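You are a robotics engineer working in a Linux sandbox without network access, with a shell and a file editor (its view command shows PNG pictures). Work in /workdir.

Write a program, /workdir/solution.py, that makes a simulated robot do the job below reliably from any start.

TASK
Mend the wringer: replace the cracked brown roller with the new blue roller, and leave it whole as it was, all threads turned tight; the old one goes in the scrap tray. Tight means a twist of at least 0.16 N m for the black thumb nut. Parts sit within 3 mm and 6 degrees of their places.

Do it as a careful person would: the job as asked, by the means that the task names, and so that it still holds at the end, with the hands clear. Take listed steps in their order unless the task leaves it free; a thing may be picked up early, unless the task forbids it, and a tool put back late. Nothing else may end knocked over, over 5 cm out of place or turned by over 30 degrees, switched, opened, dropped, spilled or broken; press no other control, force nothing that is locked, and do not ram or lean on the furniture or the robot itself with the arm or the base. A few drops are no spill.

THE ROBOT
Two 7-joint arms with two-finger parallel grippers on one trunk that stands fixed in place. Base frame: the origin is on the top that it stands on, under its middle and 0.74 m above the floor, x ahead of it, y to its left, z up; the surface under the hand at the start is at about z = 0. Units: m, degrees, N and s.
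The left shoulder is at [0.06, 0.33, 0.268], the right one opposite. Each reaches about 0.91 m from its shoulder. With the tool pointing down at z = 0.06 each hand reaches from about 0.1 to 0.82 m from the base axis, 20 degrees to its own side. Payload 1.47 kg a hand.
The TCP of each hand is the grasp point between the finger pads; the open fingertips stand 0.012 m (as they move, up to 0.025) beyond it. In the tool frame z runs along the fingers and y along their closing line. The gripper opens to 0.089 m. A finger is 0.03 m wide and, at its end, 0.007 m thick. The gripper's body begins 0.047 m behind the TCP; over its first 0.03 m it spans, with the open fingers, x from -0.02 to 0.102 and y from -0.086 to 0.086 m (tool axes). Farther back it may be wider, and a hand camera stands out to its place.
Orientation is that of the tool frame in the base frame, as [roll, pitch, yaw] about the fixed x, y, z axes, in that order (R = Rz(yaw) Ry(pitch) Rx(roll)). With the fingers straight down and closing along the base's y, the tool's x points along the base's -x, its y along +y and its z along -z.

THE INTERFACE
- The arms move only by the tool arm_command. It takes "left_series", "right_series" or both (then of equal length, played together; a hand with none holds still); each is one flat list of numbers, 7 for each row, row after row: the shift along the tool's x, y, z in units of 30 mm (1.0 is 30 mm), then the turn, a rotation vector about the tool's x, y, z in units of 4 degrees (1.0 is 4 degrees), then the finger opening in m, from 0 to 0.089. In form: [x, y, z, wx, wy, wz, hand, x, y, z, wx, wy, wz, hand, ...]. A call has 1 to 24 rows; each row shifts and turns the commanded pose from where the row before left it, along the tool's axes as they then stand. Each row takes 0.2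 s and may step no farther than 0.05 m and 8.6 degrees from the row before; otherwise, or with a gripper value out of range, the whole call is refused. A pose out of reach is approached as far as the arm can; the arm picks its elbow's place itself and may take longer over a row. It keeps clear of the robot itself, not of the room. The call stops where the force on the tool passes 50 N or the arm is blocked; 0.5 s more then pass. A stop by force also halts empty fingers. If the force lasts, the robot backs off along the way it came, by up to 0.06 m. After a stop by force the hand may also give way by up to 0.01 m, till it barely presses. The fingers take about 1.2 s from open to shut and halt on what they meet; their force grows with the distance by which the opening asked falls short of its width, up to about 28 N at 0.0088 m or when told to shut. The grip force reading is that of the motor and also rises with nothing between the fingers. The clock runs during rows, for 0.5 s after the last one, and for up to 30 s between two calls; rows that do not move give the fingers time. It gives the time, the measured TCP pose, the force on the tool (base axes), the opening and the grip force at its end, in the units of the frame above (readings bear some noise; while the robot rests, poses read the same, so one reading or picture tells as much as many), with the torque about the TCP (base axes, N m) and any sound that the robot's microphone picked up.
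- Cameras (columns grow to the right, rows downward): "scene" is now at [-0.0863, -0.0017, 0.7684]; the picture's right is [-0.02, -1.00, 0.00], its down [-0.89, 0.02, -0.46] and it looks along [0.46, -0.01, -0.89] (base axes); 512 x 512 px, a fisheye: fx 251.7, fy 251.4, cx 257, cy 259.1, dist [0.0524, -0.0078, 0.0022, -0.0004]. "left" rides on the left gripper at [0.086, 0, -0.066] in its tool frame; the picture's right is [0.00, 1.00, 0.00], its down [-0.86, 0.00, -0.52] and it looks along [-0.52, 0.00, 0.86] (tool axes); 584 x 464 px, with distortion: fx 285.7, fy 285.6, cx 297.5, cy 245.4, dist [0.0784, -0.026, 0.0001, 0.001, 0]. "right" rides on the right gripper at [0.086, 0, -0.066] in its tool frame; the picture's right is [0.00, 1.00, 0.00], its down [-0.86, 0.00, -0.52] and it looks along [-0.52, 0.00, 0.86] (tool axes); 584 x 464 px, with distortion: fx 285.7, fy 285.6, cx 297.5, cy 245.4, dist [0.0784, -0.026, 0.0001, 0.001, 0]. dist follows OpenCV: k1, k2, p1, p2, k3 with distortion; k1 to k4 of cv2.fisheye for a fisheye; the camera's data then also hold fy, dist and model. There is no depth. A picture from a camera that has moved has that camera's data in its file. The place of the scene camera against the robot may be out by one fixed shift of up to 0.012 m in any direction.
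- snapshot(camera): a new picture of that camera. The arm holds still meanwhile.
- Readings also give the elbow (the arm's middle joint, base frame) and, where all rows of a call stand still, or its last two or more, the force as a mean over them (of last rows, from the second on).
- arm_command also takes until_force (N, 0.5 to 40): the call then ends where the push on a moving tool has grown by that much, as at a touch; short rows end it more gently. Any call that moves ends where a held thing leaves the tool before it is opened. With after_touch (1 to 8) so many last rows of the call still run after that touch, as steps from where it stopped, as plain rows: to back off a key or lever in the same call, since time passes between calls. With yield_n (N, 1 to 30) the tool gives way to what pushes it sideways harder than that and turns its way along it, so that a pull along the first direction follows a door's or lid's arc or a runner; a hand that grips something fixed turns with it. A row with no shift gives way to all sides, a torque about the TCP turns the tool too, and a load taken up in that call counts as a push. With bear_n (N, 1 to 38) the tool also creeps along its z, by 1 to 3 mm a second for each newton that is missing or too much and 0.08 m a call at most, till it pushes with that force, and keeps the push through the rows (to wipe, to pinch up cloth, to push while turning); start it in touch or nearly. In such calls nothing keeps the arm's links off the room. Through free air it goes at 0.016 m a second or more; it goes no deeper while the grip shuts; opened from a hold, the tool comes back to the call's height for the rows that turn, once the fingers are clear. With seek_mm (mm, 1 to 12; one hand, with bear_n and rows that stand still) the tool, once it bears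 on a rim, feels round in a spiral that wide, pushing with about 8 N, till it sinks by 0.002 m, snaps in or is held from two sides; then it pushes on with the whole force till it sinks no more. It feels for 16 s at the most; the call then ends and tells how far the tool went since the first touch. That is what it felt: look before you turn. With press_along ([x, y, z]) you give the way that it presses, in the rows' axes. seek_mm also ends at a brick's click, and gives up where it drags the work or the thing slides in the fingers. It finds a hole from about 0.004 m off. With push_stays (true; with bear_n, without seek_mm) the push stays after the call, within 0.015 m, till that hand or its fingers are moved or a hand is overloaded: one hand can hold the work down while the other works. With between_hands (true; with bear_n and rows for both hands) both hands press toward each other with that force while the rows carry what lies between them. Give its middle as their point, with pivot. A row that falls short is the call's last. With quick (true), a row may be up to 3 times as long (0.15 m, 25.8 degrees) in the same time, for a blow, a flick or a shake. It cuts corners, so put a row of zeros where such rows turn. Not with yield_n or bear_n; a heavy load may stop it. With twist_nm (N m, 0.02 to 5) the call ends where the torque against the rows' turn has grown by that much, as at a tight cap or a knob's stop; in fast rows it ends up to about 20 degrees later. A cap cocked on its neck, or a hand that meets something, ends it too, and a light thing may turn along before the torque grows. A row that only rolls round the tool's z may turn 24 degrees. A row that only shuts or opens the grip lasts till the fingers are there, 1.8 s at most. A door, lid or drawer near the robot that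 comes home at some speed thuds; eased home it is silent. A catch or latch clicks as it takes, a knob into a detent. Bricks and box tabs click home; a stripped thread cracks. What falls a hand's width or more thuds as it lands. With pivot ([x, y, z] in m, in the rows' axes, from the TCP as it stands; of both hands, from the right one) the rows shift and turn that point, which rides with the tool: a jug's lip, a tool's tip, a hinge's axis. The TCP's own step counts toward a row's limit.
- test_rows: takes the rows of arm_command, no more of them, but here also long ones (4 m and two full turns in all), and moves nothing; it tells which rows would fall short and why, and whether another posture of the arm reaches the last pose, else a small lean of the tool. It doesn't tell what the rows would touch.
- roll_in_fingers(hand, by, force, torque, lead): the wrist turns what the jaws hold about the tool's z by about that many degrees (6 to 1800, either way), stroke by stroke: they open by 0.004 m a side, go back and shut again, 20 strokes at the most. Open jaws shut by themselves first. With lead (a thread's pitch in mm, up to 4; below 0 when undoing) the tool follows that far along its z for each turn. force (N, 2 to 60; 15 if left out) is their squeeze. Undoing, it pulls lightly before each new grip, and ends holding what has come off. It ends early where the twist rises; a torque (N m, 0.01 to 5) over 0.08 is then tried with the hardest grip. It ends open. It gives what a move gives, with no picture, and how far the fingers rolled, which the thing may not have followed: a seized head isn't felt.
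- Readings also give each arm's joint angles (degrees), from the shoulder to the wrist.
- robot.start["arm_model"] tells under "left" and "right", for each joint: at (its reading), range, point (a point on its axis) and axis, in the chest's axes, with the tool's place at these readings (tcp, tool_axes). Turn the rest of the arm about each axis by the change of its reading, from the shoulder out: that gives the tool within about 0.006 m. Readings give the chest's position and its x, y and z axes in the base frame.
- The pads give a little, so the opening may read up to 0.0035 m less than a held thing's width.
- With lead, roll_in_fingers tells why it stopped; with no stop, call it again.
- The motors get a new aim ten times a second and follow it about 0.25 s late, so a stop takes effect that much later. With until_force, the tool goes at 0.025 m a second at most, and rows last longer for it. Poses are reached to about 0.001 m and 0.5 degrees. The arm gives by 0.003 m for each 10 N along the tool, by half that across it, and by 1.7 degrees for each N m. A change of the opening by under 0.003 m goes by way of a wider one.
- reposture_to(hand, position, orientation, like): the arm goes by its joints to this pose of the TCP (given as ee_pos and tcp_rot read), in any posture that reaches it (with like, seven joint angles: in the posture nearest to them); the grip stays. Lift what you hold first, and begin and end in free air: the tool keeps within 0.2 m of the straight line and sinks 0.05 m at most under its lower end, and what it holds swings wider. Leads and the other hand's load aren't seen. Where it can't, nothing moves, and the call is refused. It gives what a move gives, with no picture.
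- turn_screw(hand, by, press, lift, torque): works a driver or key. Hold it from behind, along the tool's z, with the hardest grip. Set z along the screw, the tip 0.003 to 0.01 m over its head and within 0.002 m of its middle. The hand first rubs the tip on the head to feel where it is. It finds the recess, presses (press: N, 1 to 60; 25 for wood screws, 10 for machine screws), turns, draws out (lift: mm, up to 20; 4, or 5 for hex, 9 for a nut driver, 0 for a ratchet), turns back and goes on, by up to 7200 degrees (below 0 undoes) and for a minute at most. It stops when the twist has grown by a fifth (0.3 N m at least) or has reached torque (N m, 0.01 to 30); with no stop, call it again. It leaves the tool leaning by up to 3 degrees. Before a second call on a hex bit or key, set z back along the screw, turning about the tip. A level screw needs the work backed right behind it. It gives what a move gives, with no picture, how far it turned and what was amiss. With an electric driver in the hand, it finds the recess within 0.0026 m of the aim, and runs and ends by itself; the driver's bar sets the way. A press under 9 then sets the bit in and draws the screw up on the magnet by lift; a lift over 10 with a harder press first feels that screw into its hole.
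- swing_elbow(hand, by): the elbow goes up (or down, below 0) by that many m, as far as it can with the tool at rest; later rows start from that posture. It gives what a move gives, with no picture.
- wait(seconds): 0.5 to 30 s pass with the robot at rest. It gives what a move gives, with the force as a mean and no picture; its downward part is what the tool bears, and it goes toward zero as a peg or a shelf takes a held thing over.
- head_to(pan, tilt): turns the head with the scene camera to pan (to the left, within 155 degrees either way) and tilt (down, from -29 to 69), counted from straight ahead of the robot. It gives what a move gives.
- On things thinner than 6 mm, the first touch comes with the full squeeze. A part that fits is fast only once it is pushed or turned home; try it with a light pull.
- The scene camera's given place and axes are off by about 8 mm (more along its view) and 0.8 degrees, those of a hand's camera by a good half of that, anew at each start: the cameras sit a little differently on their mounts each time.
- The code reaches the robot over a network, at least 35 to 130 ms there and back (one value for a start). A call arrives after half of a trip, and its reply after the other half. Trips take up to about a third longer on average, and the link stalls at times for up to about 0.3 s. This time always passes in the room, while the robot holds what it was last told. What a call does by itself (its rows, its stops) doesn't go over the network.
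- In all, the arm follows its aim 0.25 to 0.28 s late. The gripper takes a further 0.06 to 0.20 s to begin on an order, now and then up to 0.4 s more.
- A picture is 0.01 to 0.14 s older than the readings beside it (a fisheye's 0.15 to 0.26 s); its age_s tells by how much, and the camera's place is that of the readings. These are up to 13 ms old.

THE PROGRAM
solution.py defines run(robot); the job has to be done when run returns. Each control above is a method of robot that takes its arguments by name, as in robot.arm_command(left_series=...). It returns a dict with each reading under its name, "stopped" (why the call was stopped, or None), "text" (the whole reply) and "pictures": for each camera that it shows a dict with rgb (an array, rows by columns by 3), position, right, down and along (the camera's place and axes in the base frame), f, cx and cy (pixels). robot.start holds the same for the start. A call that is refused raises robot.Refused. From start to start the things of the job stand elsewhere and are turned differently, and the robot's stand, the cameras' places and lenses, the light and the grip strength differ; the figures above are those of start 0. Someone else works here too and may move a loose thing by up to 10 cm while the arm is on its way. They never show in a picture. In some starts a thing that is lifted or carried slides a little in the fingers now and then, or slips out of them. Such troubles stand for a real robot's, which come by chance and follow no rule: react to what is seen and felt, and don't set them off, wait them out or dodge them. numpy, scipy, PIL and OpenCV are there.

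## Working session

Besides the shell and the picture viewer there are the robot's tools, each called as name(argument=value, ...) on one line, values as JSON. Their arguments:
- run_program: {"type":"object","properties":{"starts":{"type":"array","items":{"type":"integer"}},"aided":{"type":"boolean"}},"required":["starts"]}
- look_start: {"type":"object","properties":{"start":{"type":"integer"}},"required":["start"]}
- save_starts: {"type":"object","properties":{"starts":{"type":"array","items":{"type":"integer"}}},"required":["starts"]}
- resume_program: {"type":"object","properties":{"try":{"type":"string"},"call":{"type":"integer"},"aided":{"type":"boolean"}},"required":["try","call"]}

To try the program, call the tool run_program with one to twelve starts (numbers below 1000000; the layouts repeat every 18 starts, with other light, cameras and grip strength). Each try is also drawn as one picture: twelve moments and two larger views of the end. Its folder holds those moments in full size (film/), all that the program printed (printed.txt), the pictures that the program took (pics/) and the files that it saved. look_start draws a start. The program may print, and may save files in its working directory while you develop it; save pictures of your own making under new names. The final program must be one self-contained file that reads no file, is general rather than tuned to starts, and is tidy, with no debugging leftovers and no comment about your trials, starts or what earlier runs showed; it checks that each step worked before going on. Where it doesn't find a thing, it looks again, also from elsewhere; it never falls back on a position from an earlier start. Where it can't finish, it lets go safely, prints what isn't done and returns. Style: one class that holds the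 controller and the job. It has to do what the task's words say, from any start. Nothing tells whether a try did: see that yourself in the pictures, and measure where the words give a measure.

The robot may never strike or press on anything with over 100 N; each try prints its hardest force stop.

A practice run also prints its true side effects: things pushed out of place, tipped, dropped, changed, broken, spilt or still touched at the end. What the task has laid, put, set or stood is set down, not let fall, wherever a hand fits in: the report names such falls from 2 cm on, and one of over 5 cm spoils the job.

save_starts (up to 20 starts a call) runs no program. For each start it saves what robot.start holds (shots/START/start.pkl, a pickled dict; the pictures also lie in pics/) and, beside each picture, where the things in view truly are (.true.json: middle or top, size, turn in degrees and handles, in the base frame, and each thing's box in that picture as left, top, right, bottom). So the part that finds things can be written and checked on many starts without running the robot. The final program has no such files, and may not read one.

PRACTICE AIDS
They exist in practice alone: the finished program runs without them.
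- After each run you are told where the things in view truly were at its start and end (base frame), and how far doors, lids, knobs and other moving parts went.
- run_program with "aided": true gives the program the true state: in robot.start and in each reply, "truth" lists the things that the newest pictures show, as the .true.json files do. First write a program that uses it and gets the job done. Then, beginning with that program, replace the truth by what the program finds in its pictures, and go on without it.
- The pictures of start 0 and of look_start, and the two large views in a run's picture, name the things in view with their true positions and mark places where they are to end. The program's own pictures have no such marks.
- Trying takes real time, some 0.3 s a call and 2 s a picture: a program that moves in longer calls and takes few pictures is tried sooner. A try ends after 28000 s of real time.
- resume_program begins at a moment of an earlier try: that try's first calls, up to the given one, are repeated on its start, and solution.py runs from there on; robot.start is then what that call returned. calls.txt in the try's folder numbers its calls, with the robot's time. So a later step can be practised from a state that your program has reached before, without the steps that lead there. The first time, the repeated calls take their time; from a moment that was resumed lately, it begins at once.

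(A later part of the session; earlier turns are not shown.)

View /workdir/pics/scenes0.png

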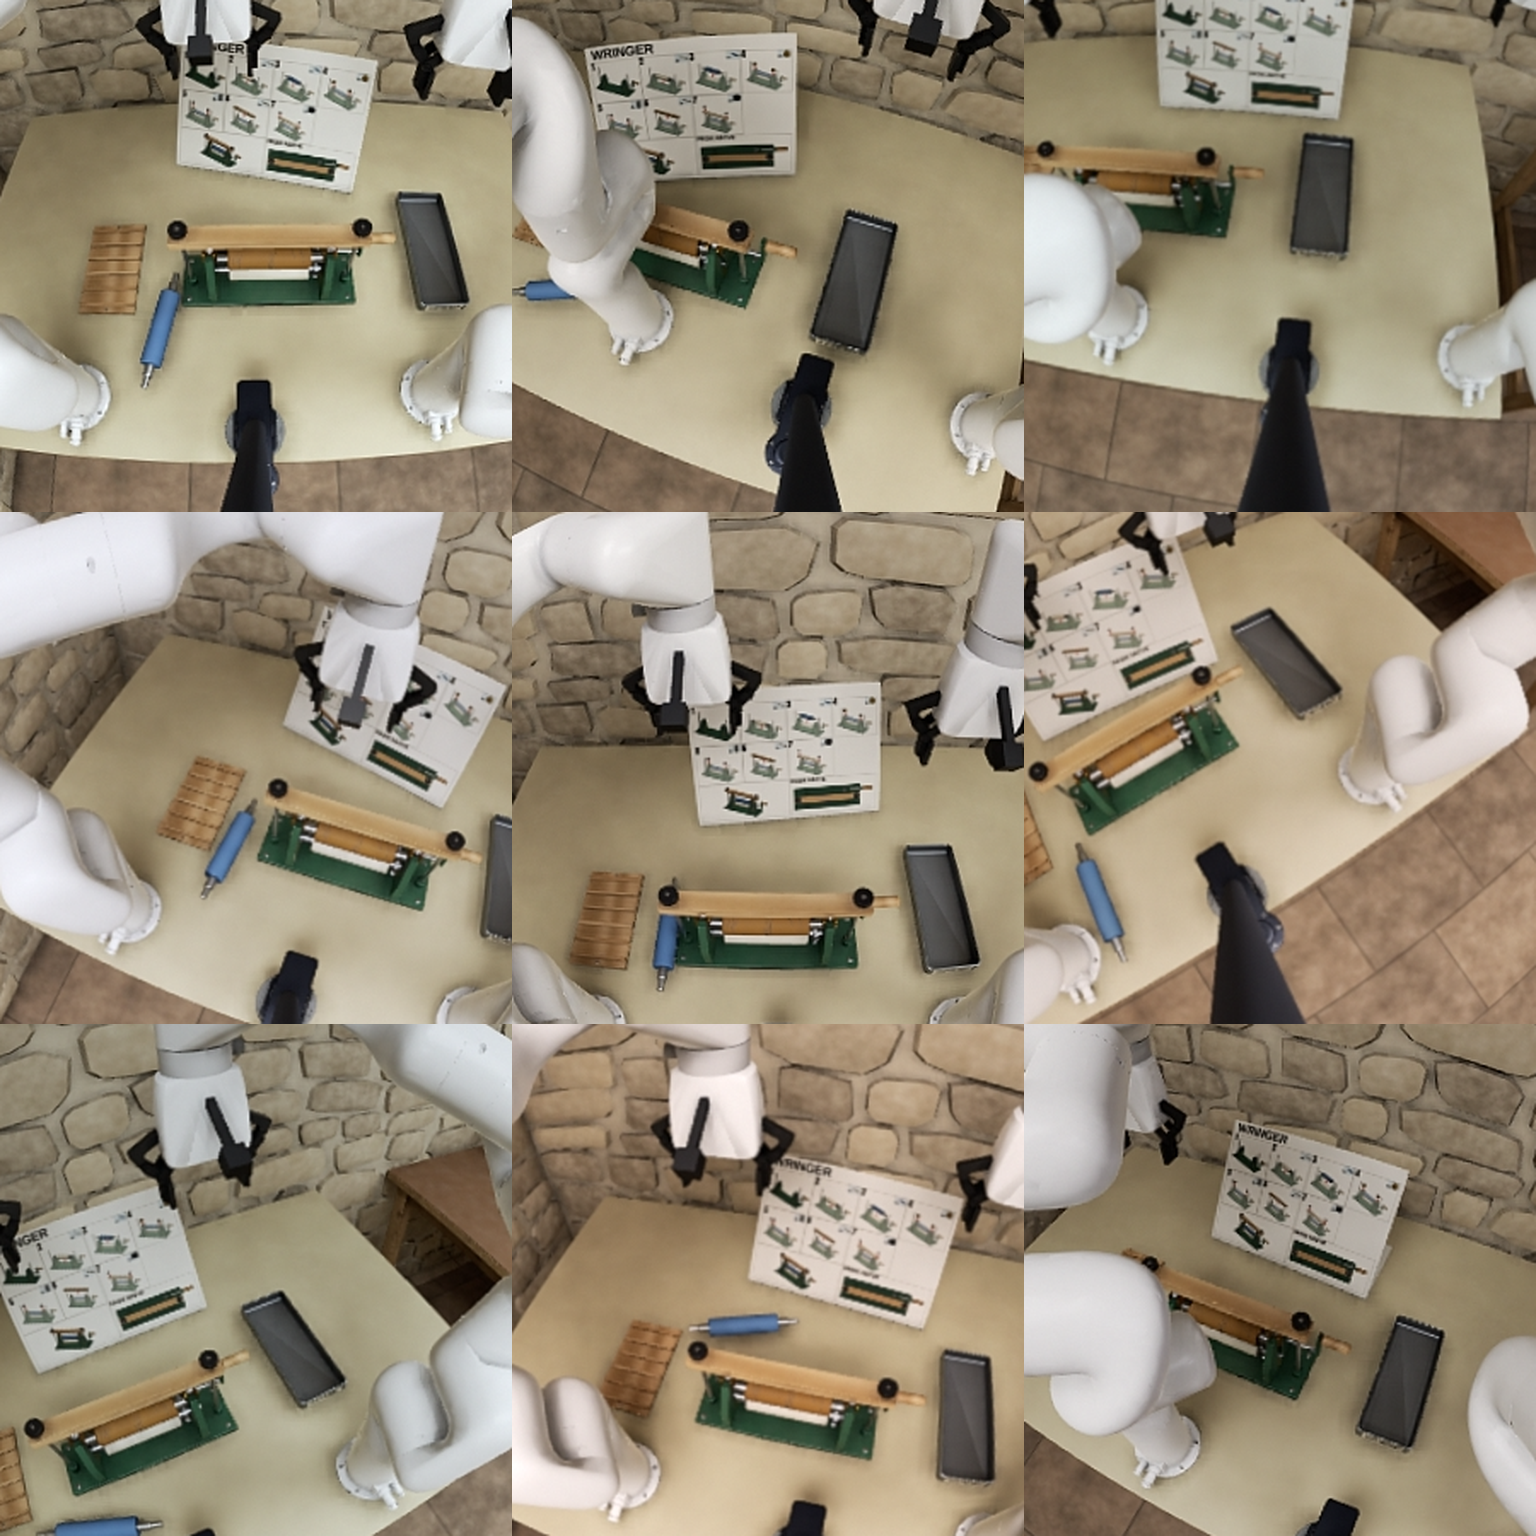

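View /workdir/pics/scenes1.png

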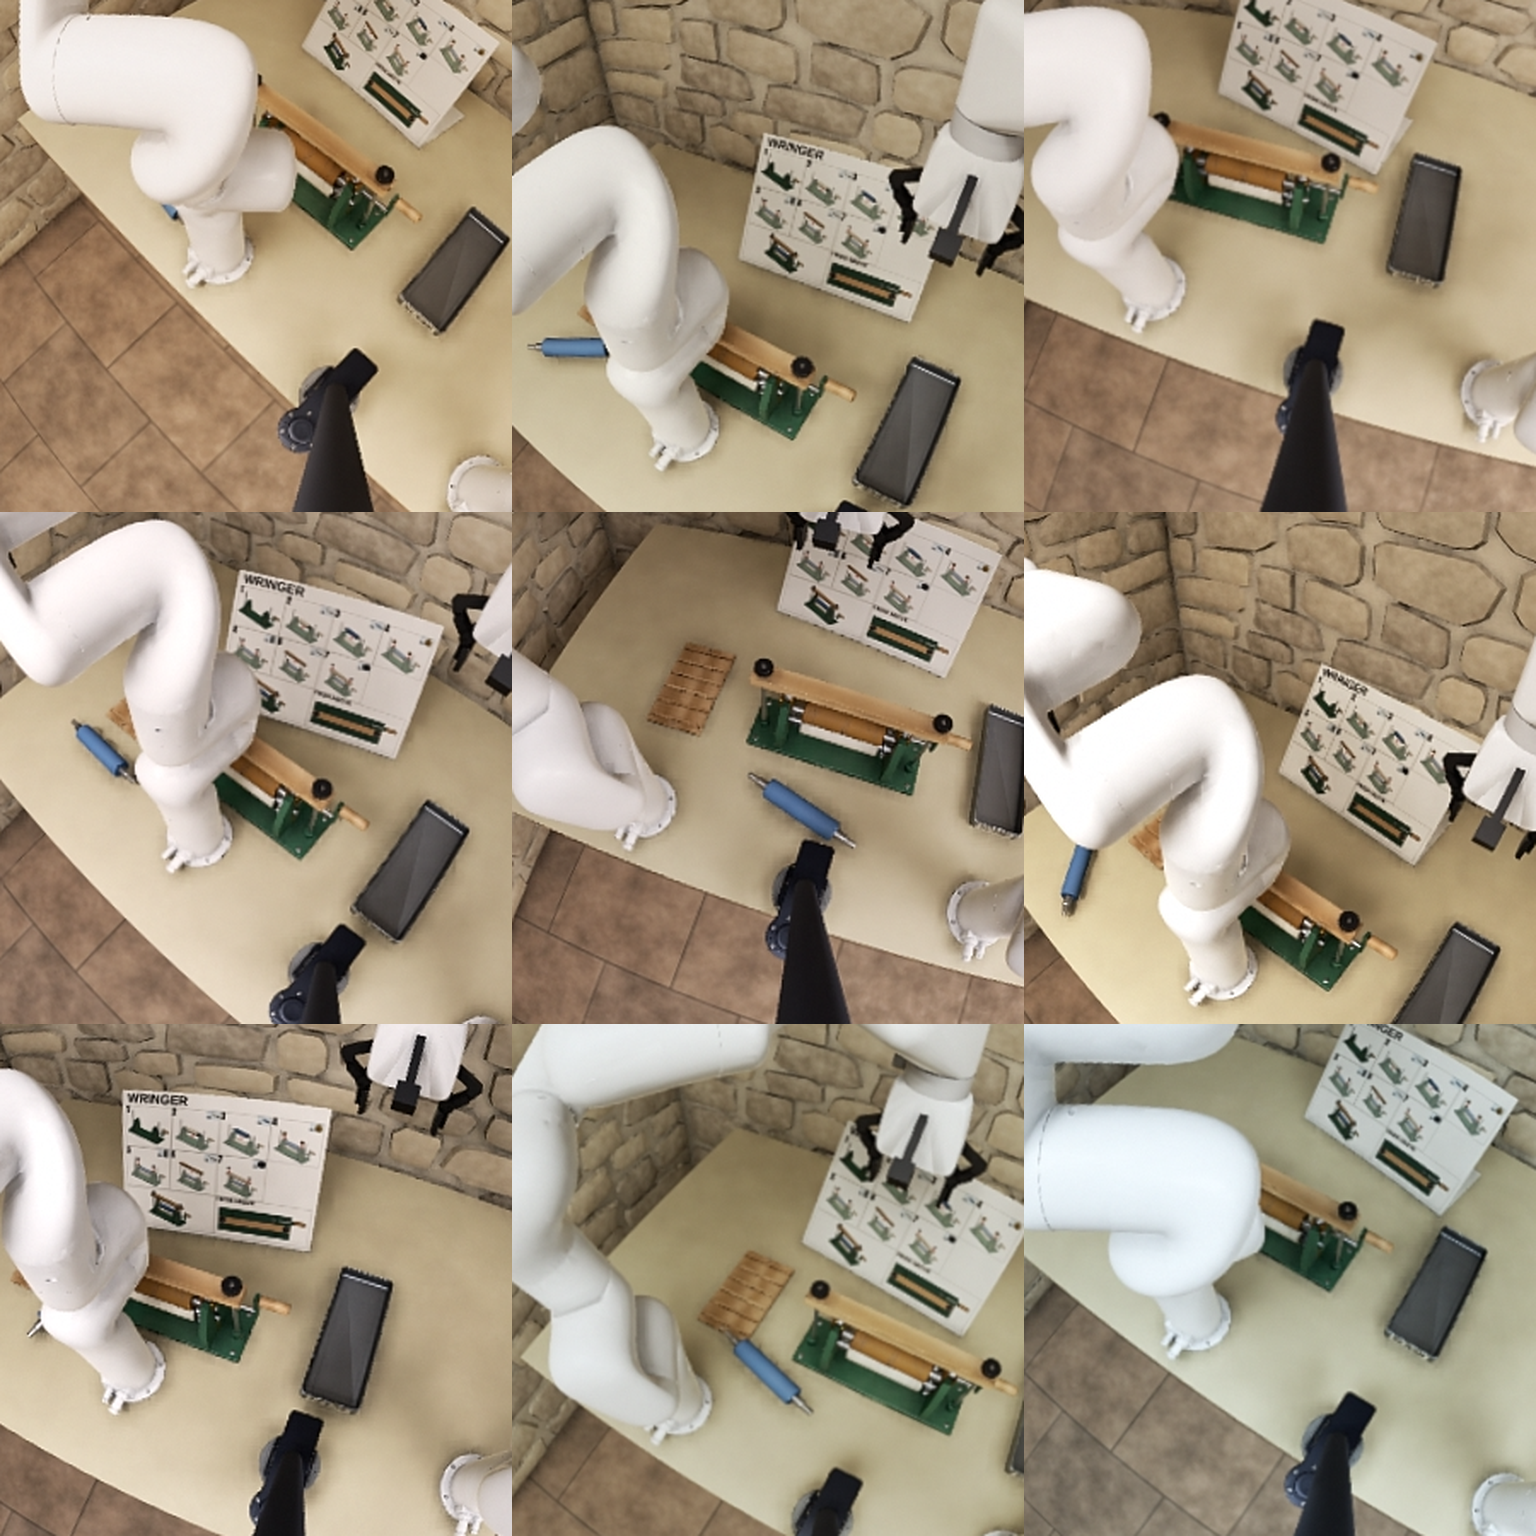

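```bash
cd /workdir; mkdir -p dev; cat > dev/base.py <<'E'
import numpy as np, cv2, pickle
from scipy.spatial.transform import Rotation as Rot

def rpy(a): return Rot.from_euler('xyz', a, degrees=True).as_matrix()
DOWN = np.diag([-1., 1., -1.])
def rz(d): return Rot.from_euler('z', d, degrees=True).as_matrix()
def ry(d): return Rot.from_euler('y', d, degrees=True).as_matrix()
def rx(d): return Rot.from_euler('x', d, degrees=True).as_matrix()
CAM_P = np.array([0.086, 0, -0.066])
CAM_R = np.array([[0, 1, 0], [-0.856, 0, -0.517], [-0.517, 0, 0.856]]).T

class B:
    def __init__(s, robot):
        s.r = robot; s.last = robot.start
        s.grip = {h: min(0.089, s.last[h + '_grip_width']) for h in ('left', 'right')}
        s.n = 0
    def pose(s, h):
        return np.array(s.last[h + '_ee_pos'], float), rpy(s.last[h + '_tcp_rot'])
    def rows(s, h, p, R, g, step=0.045, ang=8.0, start=None):
        p0, R0 = start or s.pose(h)
        rv = Rot.from_matrix(R0.T @ R).as_rotvec()
        n = max(1, int(np.ceil(max(np.linalg.norm(p - p0) / step, np.degrees(np.linalg.norm(rv)) / ang))))
        out = []
        for i in range(n):
            Ri = R0 @ Rot.from_rotvec(rv * i / n).as_matrix()
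            out.append(list(Ri.T @ (p - p0) / n / 0.03) + list(np.degrees(rv) / n / 4) + [g])
        return out
    def cmd(s, h, rows, **kw):
        for i in range(0, len(rows), 24):
            s.last = s.r.arm_command(**{h + '_series': [float(v) for r in rows[i:i + 24] for v in r]}, **kw)
            if s.last['stopped']:
                print('STOPPED', s.last['stopped']); break
        return s.last
    def move(s, h, p, R=None, g=None, step=0.045, ang=8.0, **kw):
        p = np.array(p, float)
        if R is None: R = s.pose(h)[1]
        if g is not None: s.grip[h] = g
        s.cmd(h, s.rows(h, p, R, s.grip[h], step, ang), **kw)
        q, Q = s.pose(h)
        print('move', h, np.round(p, 4), 'err', np.round((q - p) * 1000, 1), round(np.degrees(Rot.from_matrix(Q.T @ R).magnitude()), 1), 'F', s.last[h + '_contact_force'], 'w', s.last[h + '_grip_width'], 'J', s.last[h + '_joint angles'], 't', s.last['time'])
    def setgrip(s, h, g):
        s.grip[h] = g
        s.cmd(h, [[0] * 6 + [g]])
        print('grip', h, g, s.last[h + '_grip_width'], s.last[h + '_finger_force'], 'F', s.last[h + '_contact_force'])
    def snap(s, cam, name=None):
        r = s.r.snapshot(camera=cam)
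        pic = r['pictures'][cam]
        if name:
            pickle.dump((pic, r.get('truth'), {k: v for k, v in s.last.items() if k not in ('pictures',)}), open(name + '.pkl', 'wb'))
            cv2.imwrite(name + '.png', pic['rgb'][:, :, ::-1])
        return pic
    def campose(s, c, target, right):
        c = np.array(c, float); a = np.array(target) - c; a /= np.linalg.norm(a)
        r = np.array(right, float); r -= a * (r @ a); r /= np.linalg.norm(r)
        Rc = np.array([r, np.cross(a, r), a]).T
        R = Rot.from_matrix(Rc @ CAM_R.T).as_matrix()
        return c - R @ CAM_P, R
E
cat > dev/e1.py <<'E'
def run(robot):
    b = B(robot)
    print(robot.start.keys())
    h = 'left'
    # leaflet
    p, R = b.campose([0.40, -0.03, 0.30], [0.62, -0.03, 0.14], [0, 1, 0])
    b.move('right', [0.25, -0.4, 0.45], DOWN)
    b.move(h, p + [0, 0, 0.05], R); b.snap(h, 'leaf0')
    print(b.last['text'])
    print({k: v for k, v in b.last.items() if k not in ('pictures', 'text')})
    b.move(h, [0.3, 0.0, 0.35], DOWN); b.snap(h, 'top0')
    b.move(h, [0.28, 0.1, 0.26], DOWN); b.snap(h, 'top1')
    b.move(h, [0.28, -0.14, 0.26], DOWN); b.snap(h, 'top2')
    b.move(h, [0.22, -0.03, 0.26], DOWN); b.snap(h, 'top3')
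    p, R = b.campose([0.14, 0.06, 0.20], [0.295, 0.06, 0.11], [0, 1, 0])
    b.move(h, p + [0, 0, 0.1], R)
    b.move(h, p, R); b.snap(h, 'side0')
    b.move(h, p+[0,-0.18,0], R); b.snap(h, 'side1')
    b.move(h, p + [0, 0, 0.15], R)
    b.move(h, [0.33, 0.33, 0.3], DOWN)
    b.move(h, [0.31, 0.33, 0.15], DOWN); b.snap(h, 'rack0')
    p, R = b.campose([0.3, 0.30, 0.25], [0.295, 0.1, 0.12], [1, 0, 0])
    b.move(h, p + [0, 0, 0.1], R)
    b.move(h, p, R); b.snap(h, 'end0')
E
cat dev/base.py dev/e1.py > solution.py
```

```text
(no output)
```

run_program(starts=[3], aided=true)

```text
start 3: the program ran to its end; ended at 24 s after 23 calls; force stops 0; side effects: none; picture: runs/002_start3/film.png
truly, at the start (base frame, m): white geared roller middle [0.294, -0.03, 0.062], turned -90.0 degrees; blue roller middle [0.248, 0.195, 0.02], turned 175.0 degrees; pressure bar middle [0.294, -0.03, 0.176], turned -90.0 degrees; bronze bearing middle [0.295, 0.075, 0.129], turned -90.0 degrees; bronze bearing middle [0.295, -0.135, 0.129], turned -90.0 degrees; black thumb nut middle [0.295, 0.12, 0.195], turned -90.0 degrees; black thumb nut middle [0.295, -0.18, 0.195], turned -90.0 degrees; cracked brown roller middle [0.294, -0.03, 0.102], turned -90.0 degrees; wringer scrap top [0.365, -0.38, 0.004], turned -90.0 degrees; scrap tray middle [0.365, -0.38, 0.015], turned -90.0 degrees; leaflet middle [0.637, -0.028, 0.133], turned -105.0 degrees
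truly, at the end (base frame, m): white geared roller middle [0.294, -0.03, 0.062], turned -90.0 degrees; blue roller middle [0.248, 0.195, 0.02], turned 175.0 degrees; pressure bar middle [0.294, -0.03, 0.176], turned -90.0 degrees; bronze bearing middle [0.295, 0.075, 0.129], turned -90.0 degrees; bronze bearing middle [0.295, -0.135, 0.129], turned -90.0 degrees; black thumb nut middle [0.295, 0.12, 0.195], turned -90.0 degrees; black thumb nut middle [0.295, -0.18, 0.195], turned -90.0 degrees; cracked brown roller middle [0.294, -0.03, 0.102], turned -90.0 degrees; wringer scrap top [0.365, -0.38, 0.004], turned -90.0 degrees
onze bearing', 'centre': [0.295, -0.135, 0.129], 'size': [0.024, 0.024, 0.042], 'yaw': -90.0, 'tilt': 1, 'foot_top_z': [0.108, 0.15]}, {'name': 'black thumb nut', 'centre': [0.295, 0.12, 0.195], 'size': [0.031, 0.031, 0.017], 'yaw': -90.0, 'tilt': 0, 'foot_top_z': [0.187, 0.204]}, {'name': 'black thumb nut', 'centre': [0.295, -0.18, 0.195], 'size': [0.031, 0.031, 0.017], 'yaw': -90.0, 'tilt': 0, 'foot_top_z': [0.187, 0.204]}, {'name': 'cracked brown roller', 'centre': [0.294, -0.03, 0.102], 'size': [0.236, 0.04, 0.04], 'yaw': -90.0, 'tilt': 6, 'foot_top_z': [0.08, 0.124]}, {'name': 'wringer scrap', 'top': [0.365, -0.38, 0.004], 'size': [0.104, 0.274], 'yaw': -90.0}, {'name': 'leaflet', 'centre': [0.637, -0.028, 0.133], 'size': [0.42, 0.193, 0.265], 'yaw': -105.0, 'tilt': 0, 'foot_top_z': [0.0, 0.265]}]}
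move left [0.3  0.   0.35] err [-1.4  3.  -2.2] 0.8 F [-0.1, 0.5, -0.7] w 0.0885 J [43.5, -15.0, 9.1, 112.8, 1.8, 81.3, -128.1] t 4.7
move left [0.28 0.1  0.26] err [ 2.6 -0.2  0.6] 0.6 F [0.1, 0.0, 0.0] w 0.0885 J [41.8, -30.5, 3.2, 139.6, 2.2, 71.2, -136.4] t 6.2
move left [ 0.28 -0.14  0.26] err [ 0.7 -2.3 -0.8] 0.5 F [-0.3, 0.6, -0.9] w 0.0885 J [49.0, 9.3, 17.5, 100.8, -3.3, 70.5, -112.5] t 8.2
move left [ 0.22 -0.03  0.26] err [-1.2  2.   1.5] 0.4 F [-0.3, -0.4, -0.8] w 0.0885 J [47.7, -17.1, 16.5, 128.2, 5.2, 68.0, -118.2] t 9.5
move left [0.2471 0.06   0.2835] err [ 0.7 -1.  -2. ] 0.5 F [-0.9, 0.2, -1.0] w 0.0885 J [47.9, -42.2, 19.4, 148.7, -14.6, 59.7, -110.3] t 11.0
move left [0.2471 0.06   0.1835] err [-3.1  1.2 -0.1] 0.2 F [-1.0, 0.4, -0.8] w 0.0885 J [46.1, -36.8, 23.9, 161.0, -17.9, 43.1, -100.7] t 12.2
move left [ 0.2471 -0.12    0.1835] err [ 2.4 -1.6  1. ] 0.2 F [-0.6, 0.2, -0.2] w 0.0885 J [37.0, 4.2, 41.2, 124.5, -39.6, 53.1, -77.2] t 14.1
move left [0.2471 0.06   0.3335] err [2.1 1.4 1.6] 0.4 F [-0.1, 0.7, -0.2] w 0.0885 J [43.9, -44.3, 20.5, 141.3, -11.5, 66.6, -116.1] t 16.1
move left [0.33 0.33 0.3 ] err [-1.1 -0.6  1.1] 0.5 F [0.2, -0.5, 0.1] w 0.0885 J [38.1, -48.5, -25.4, 139.7, -19.0, 85.8, -158.2] t 18.2
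move left [0.31 0.33 0.15] err [-0.5  2.2 -1.1] 0.5 F [-0.3, 0.1, 0.2] w 0.0885 J [33.7, -47.9, -34.5, 163.4, -28.3, 62.6, -156.6] t 19.6
move left [0.2979 0.1938 0.3281] err [-2.4 -2.8 -0.7] 0.2 F [-0.4, 0.0, 0.6] w 0.0885 J [130.5, -110.2, -28.7, 137.8, -52.5, 118.1, -175.4] t 22.9
move left [0.2979 0.1938 0.2281] err [-1.4 -2.  72.8] 0.1 F [-0.2, 0.5, 1.1] w 0.0885 J [130.7, -116.1, -30.0, 141.5, -55.6, 120.1, -175.6] t 23.7
```

```bash
cd /workdir; ls runs/002_start3 runs/002_start3/*/; head -c 2500 runs/002_start3/printed.txt; cat runs/002_start3/calls.txt | cut -c1-200 | head -10
cat > dev/mont.py <<'E'
import sys
from PIL import Image
# mont.py out cols scale files...
out,cols,sc=sys.argv[1],int(sys.argv[2]),float(sys.argv[3]); fs=sys.argv[4:]
ims=[]
for f in fs:
    crop=None
    if '@' in f: f,c=f.split('@'); crop=tuple(map(int,c.split(',')))
    im=Image.open(f).convert('RGB')
    if crop: im=im.crop(crop)
    ims.append(im.resize((int(im.width*sc),int(im.height*sc)),Image.BICUBIC))
w=max(i.width for i in ims);h=max(i.height for i in ims)
W=Image.new('RGB',(w*cols,h*((len(ims)+cols-1)//cols)))
for k,i in enumerate(ims): W.paste(i,((k%cols)*w,(k//cols)*h))
W.save(out)
E
R=runs/002_start3; python3 dev/mont.py pics/m.png 2 1.25 $R/top1.png $R/top2.png $R/side0.png $R/side1.png $R/rack0.png $R/end0.png;  python3 dev/mont.py pics/m2.png 1 2 $R/leaf0.png
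```

```text
runs/002_start3:
calls.txt
end0.pkl
end0.png
film
film.png
leaf0.pkl
leaf0.png
pics
printed.txt
rack0.pkl
rack0.png
side0.pkl
side0.png
side1.pkl
side1.png
solution.py
top0.pkl
top0.png
top1.pkl
top1.png
top2.pkl
top2.png
top3.pkl
top3.png

runs/002_start3/film/:
00_0s.png
01_0s.png
02_6s.png
03_6s.png
04_12s.png
05_12s.png
06_18s.png
07_18s.png
08_24s.png
09_24s.png
10_24s.png
11_24s.png

runs/002_start3/pics/:
000_left.json
000_left.png
000_right.json
000_right.png
000_scene.json
000_scene.png
003_left.json
003_left.png
005_left.json
005_left.png
008_left.json
008_left.png
010_left.json
010_left.png
012_left.json
012_left.png
016_left.json
016_left.png
018_left.json
018_left.png
023_left.json
023_left.png
027_left.json
027_left.png
dict_keys(['stopped', 'text', 'time', 'left_ee_pos', 'left_tcp_rot', 'left_contact_force', 'left_ft_torque', 'left_grip_width', 'left_finger_force', 'left_joint angles', 'left_elbow', 'right_ee_pos', 'right_tcp_rot', 'right_contact_force', 'right_ft_torque', 'right_grip_width', 'right_finger_force', 'right_joint angles', 'right_elbow', 'chest position', 'chest axes', 'head pan, tilt', 'truth', 'pictures', 'arm_model'])
move right [ 0.25 -0.4   0.45] err [-0.8 -0.4  0.1] 0.3 F [0.5, 0.6, -0.6] w 0.0886 J [56.1, -60.7, -24.2, 113.2, -24.9, 122.4, -150.3] t 1.4
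move left [ 0.5049 -0.03    0.3226] err [-0.9 -1.   0.5] 0.4 F [-1.1, -0.2, 0.6] w 0.0885 J [39.8, 5.4, 5.0, 100.9, -19.1, 58.9, -127.3] t 3.0
time: 3.0
left_ee_pos: [0.504, -0.031, 0.3231]
left_tcp_rot: [179.9, 22.5, -179.8]
left_contact_force: [-1.1, -0.2, 0.6]
left_ft_torque: [-0.04, 0.01, 0.01]
left_grip_width: 0.0885
left_finger_force: 0.2
left_joint angles: [39.8, 5.4, 5.0, 100.9, -19.1, 58.9, -127.3]
left_elbow: [0.1151, 0.2754, 0.5568]
right_ee_pos: [0.2492, -0.4004, 0.4501]
right_tcp_rot: [-180.0, 0.0, 180.0]
right_contact_force: [0.5, 0.7, -0.6]
right_ft_torque: [-0.01, 0.0, 0.03]
right_grip_width: 0.0886
right_finger_force: 0.1
right_joint angles: [56.1, -60.5, -24.1, 113.2, -24.9, 122.5, -150.3]
right_elbow: [-0.0513, -0.5313, 0.4544]
left joints allow a turn about the tool's z of: [40.0, -300.0]
chest position: [-0.0001, -0.0001, 0.2679]
chest axes: [[1.0, 0.0, 0.0], [0.0, 1.0, 0.0], [0.0, 0.0, 1.0]]
head pan, tilt: [19.6, 55.2]
{'stopped': None, 'time': 3.0, 'left_ee_pos': [0.504, -0.031, 0.3231], 'left_tcp_rot': [179.9, 22.5, -179.8], 'left_contact_force': [-1.1, -0.2, 0.6], 'left_ft_torque': [-0.04, 0.01, 0.01], 'left_grip_width': 0.0885, 'left_finger_force': 0.2, 'left_joint angles': [39.8, 5.4, 5.0, 100.9, -19.1, 58.9, -127.3], 'left_elbow': [0.1151, 0.2754, 0.5568], 'right_ee_pos': [0.2492, -0.4004, 0.4501], 'right_tcp_rot': [-180.0, 0.0, 180.0], 'right_contact_force': [0.5, 0.7, -0.6], 'right_ft_torque': [-0.01, 0.0, 0.03], 'right_grip_width': 0.0886, 'right_finger_force': 0.1, 'right_joint angles': [56.1, -60.5, -24.1, 113.2, -24.9, 122.5, -150.3], 'right_elbow': [-0.0513, -0.5313, 0.4544], "left joints allow a turn about the tool's z of": [40.0, -300.0], 'chest position': [-0.0001, -0.0001, 0.2679], 'chest axes': [[1.0, 0.0, 0.0], [0.0, 1.0, 0.0], [0.0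, 0.0, 1.0]], 'head pan, tilt': [19.6, 55.2], 'truth': [{'name': 'white geared roller', 'centre': [0.294, -0.03, 0.062], 'size': [01 1.4 s arm_command
2 3.0 s arm_command
3 3.1 s snapshot
4 4.7 s arm_command
5 4.8 s snapshot
6 6.2 s arm_command
7 6.3 s snapshot
8 8.2 s arm_command
9 8.2 s snapshot
10 9.5 s arm_command
```

View /workdir/pics/m.png

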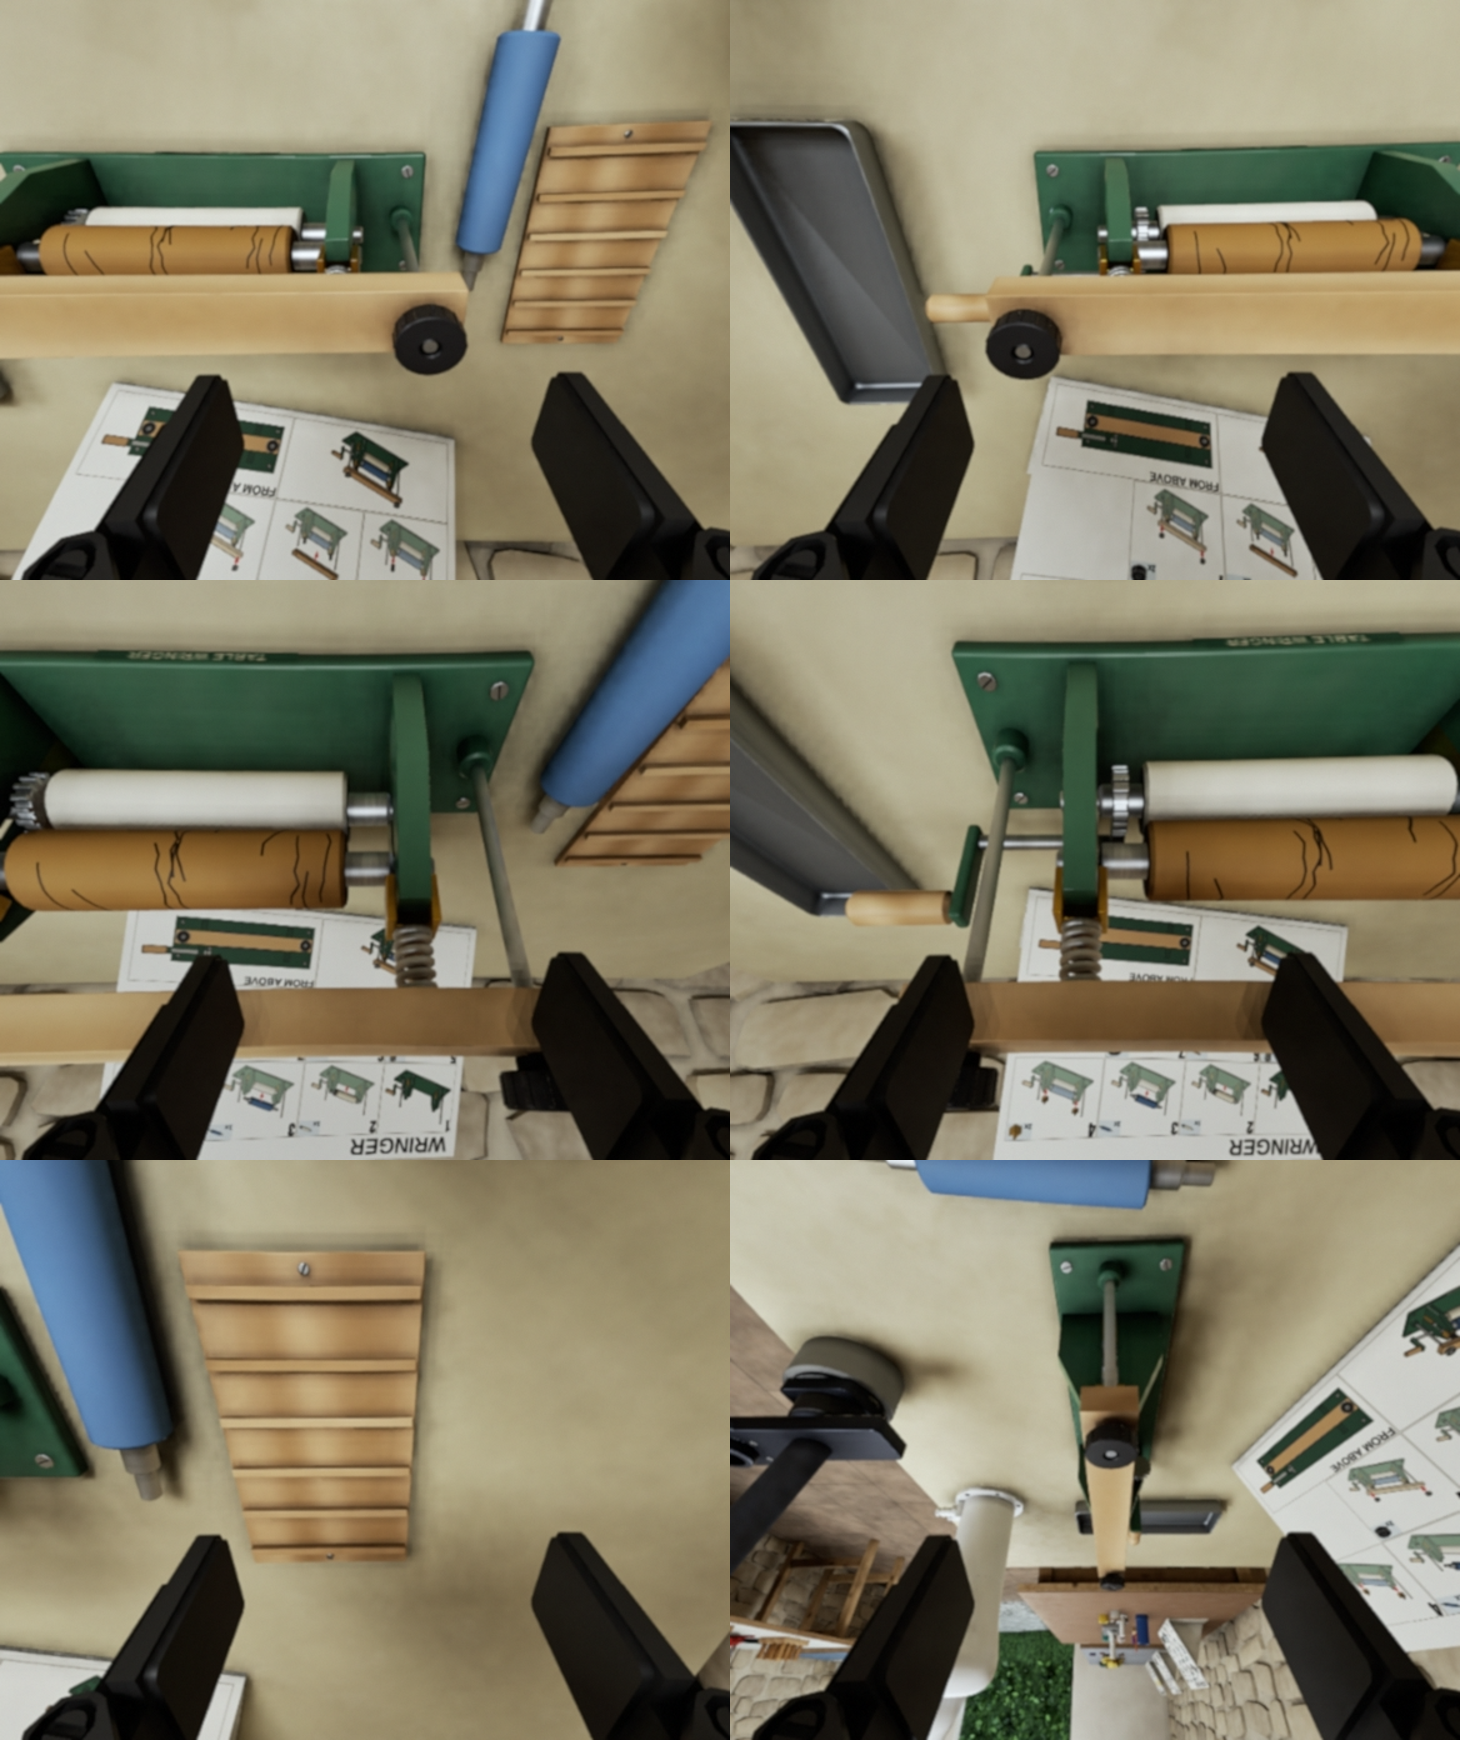

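View /workdir/pics/m2.png

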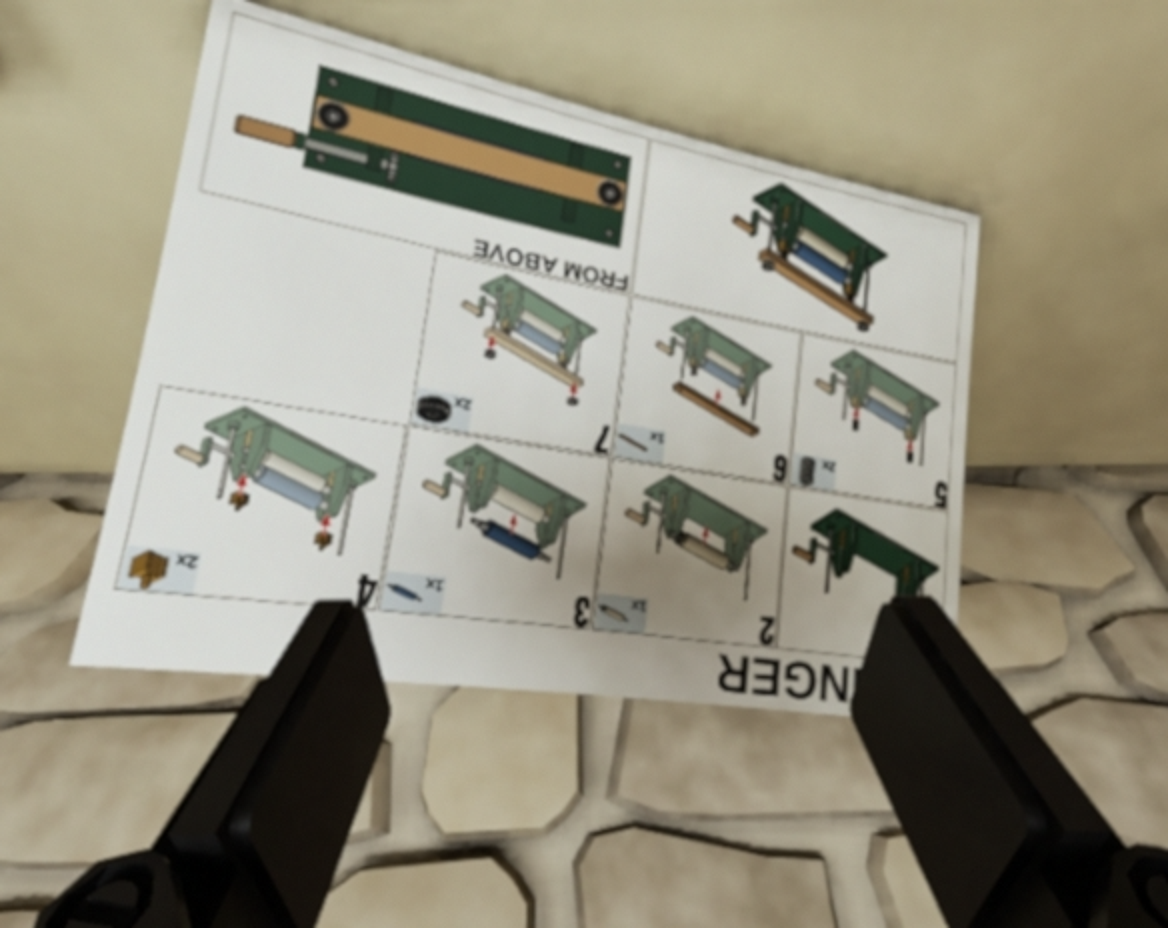

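```bash
cd /workdir; cat > dev/e2.py <<'E'
def short(r):
    return '\n'.join(l for l in r['text'].split('\n') if not l.startswith(('chest', 'head', 'right_', 'truth')))
def run(robot):
    b = B(robot)
    h = 'left'
    b.move('right', [0.25, -0.4, 0.45], DOWN)
    T = np.array([0.42, 0.2, 0.3])
    b.move(h, T, DOWN)
    for i in range(3):
        b.cmd(h, [[0]*6+[0.089]]); print('still', np.round((b.pose(h)[0]-T)*1000,1))
    T = np.array([0.45, 0.25, 0.06])
    b.move(h, T, DOWN)
    b.move(h, T, DOWN)
    b.move(h, T, DOWN)
    for g in (0.089, 0.07, 0.05, 0.04, 0.03, 0.02, 0.0):
        b.move(h, [0.45,0.25,0.035], DOWN)
        b.setgrip(h, g)
        b.move(h, [0.45,0.25,0.0], DOWN, step=0.003, until_force=3)
        b.last = robot.wait(seconds=0.5)
        print('TIP', g, b.last['left_ee_pos'], b.last['left_contact_force'], b.last['left_grip_width'], b.last['left_finger_force'])
        if g in (0.03, 0.0):
            b.move(h, [0.45,0.25,0.035], DOWN)
            b.snap(h, 'fing%d' % (g*1000))
    b.move(h, [0.45,0.25,0.3], DOWN, g=0.05)
    b.move(h, [0.295,0.12,0.26], DOWN)
    b.move(h, [0.295,0.12,0.214], DOWN, step=0.01)
    b.move(h, [0.295,0.12,0.214], DOWN, step=0.01)
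    b.snap(h, 'nut0')
    b.setgrip(h, 0.02)
    b.snap(h, 'nut1')
    for i in range(3):
        r = robot.roll_in_fingers(hand=h, by=-360, force=25, lead=-1.25)
        b.last = r
        print(short(r))
        pic = b.snap(h, 'nutr%d' % i)
        print([(t['name'], t['centre'], t['yaw']) for t in robot.snapshot(camera='scene')['truth'] if 'nut' in t['name'] or 'bar' in t['name']])
E
cat dev/base.py dev/e2.py > solution.py
```

```text
(no output)
```

run_program(starts=[0], aided=true)

```text
start 0: the program ran to its end; ended at 155 s after 56 calls; force stops 0; side effects: none; picture: runs/003_start0/film.png
truly, at the start (base frame, m): white geared roller middle [0.294, -0.03, 0.062], turned -90.0 degrees; blue roller middle [0.194, 0.176, 0.02], turned 169.0 degrees; pressure bar middle [0.294, -0.03, 0.176], turned -90.0 degrees; bronze bearing middle [0.295, 0.075, 0.129], turned -90.0 degrees; black thumb nut middle [0.295, 0.12, 0.195], turned -90.0 degrees; black thumb nut middle [0.295, -0.18, 0.195], turned -90.0 degrees; cracked brown roller middle [0.294, -0.03, 0.102], turned -90.0 degrees; wringer scrap top [0.365, -0.38, 0.004], turned -90.0 degrees
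truly, at the end (base frame, m): white geared roller middle [0.294, -0.03, 0.062], turned -90.0 degrees; blue roller middle [0.194, 0.176, 0.02], turned 169.0 degrees; pressure bar middle [0.294, -0.03, 0.176], turned -90.0 degrees; bronze bearing middle [0.295, 0.075, 0.129], turned -90.0 degrees; pressure spring middle [0.295, 0.075, 0.151], turned -90.0 degrees; bronze bearing middle [0.295, -0.135, 0.129], turned -90.0 degrees; black thumb nut middle [0.295, 0.12, 0.199], turned -89.0 degrees; black thumb nut middle [0.295, -0.18, 0.195], turned -90.0 degrees; cracked brown roller middle [0.294, -0.03, 0.102], turned -90.0 degrees; wringer scrap top [0.365, -0.38, 0.004], turned -90.0 degrees; leaflet middle [0.659, -0.044, 0.133], turned -103.0 degrees
ool got
move left [0.45 0.25 0.  ] err [-0.3  0.  32.2] 0.3 F [-0.6, 0.5, 0.9] w 0.0 J [23.4, 9.2, -11.3, 143.8, 4.0, 27.4, -171.4] t 38.0
TIP 0.0 [0.4497, 0.25, 0.0323] [0.3, -0.6, 0.6] 0.0 22.5
move left [0.45  0.25  0.035] err [ 0.5  0.1 -0.4] 0.2 F [0.1, -0.4, -0.7] w 0.0 J [23.4, 9.0, -11.4, 143.7, 3.8, 27.8, -171.3] t 39.8
move left [0.45 0.25 0.3 ] err [-0.8  1.5  0.4] 0.4 F [0.4, 0.2, 0.2] w 0.0502 J [23.2, -16.5, -10.3, 121.8, -3.0, 74.0, -165.9] t 41.8
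move left [0.295 0.12  0.26 ] err [-2.  -1.   0.5] 0.2 F [-0.7, -0.7, 0.6] w 0.0502 J [33.2, -32.3, 7.5, 140.7, 4.1, 71.4, -141.6] t 43.3
move left [0.295 0.12  0.214] err [ 1.  -0.6 -0.1] 0.2 F [-0.4, 0.3, 0.5] w 0.0502 J [33.5, -29.9, 7.5, 146.8, 4.2, 63.1, -141.9] t 44.9
move left [0.295 0.12  0.214] err [-0.3  0.6 -0.1] 0.1 F [-0.9, 0.5, 0.3] w 0.0502 J [33.5, -30.3, 7.4, 147.1, 4.3, 63.1, -141.9] t 45.6
grip left 0.02 0.0306 27.1 F [-1.1, -1.9, -0.5]
time: 80.1
left_ee_pos: [0.2952, 0.1202, 0.2155]
left_tcp_rot: [179.9, 0.2, -0.8]
left_contact_force: [0.3, 0.2, 0.2]
left_mean force: [-0.15, -0.09, -0.04]
left_ft_torque: [0.04, 0.01, 0.03]
left_grip_width: 0.0456
left_finger_force: 0.1
left_joint angles: [4.6, -35.8, 32.4, 146.1, 20.1, 66.7, 22.8]
left_elbow: [-0.0765, 0.313, 0.5297]
fingers rolled: -360.0
strokes: 4
[('pressure bar', [0.294, -0.03, 0.176], -90.0), ('black thumb nut', [0.295, 0.12, 0.197], -89.0), ('black thumb nut', [0.295, -0.18, 0.195], -90.0)]
time: 117.5
left_ee_pos: [0.2953, 0.1201, 0.2168]
left_tcp_rot: [-179.9, 0.4, -0.9]
left_contact_force: [-0.3, -0.1, -0.1]
left_mean force: [0.0, 0.33, 0.05]
left_ft_torque: [0.0, 0.03, -0.02]
left_grip_width: 0.0456
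left_finger_force: 0.1
left_joint angles: [11.9, -33.4, 26.3, 145.9, 15.6, 65.8, 26.8]
left_elbow: [-0.0649, 0.3324, 0.5388]
fingers rolled: -360.0
strokes: 4
[('pressure bar', [0.294, -0.03, 0.176], -90.0), ('black thumb nut', [0.295, 0.12, 0.198], -89.0), ('black thumb nut', [0.295, -0.18, 0.195], -90.0)]
time: 154.9
left_ee_pos: [0.295, 0.1199, 0.218]
left_tcp_rot: [-179.6, 0.5, -0.9]
left_contact_force: [0.6, -0.1, 0.7]
left_mean force: [0.04, 0.05, 0.0]
left_ft_torque: [0.01, -0.01, -0.04]
left_grip_width: 0.0461
left_finger_force: 0.0
left_joint angles: [15.9, -32.3, 22.9, 145.7, 13.1, 65.7, 29.0]
left_elbow: [-0.0583, 0.3438, 0.5423]
fingers rolled: -360.0
strokes: 4
[('pressure bar', [0.294, -0.03, 0.176], -90.0), ('black thumb nut', [0.295, 0.12, 0.199], -89.0), ('black thumb nut', [0.295, -0.18, 0.195], -90.0)]
```

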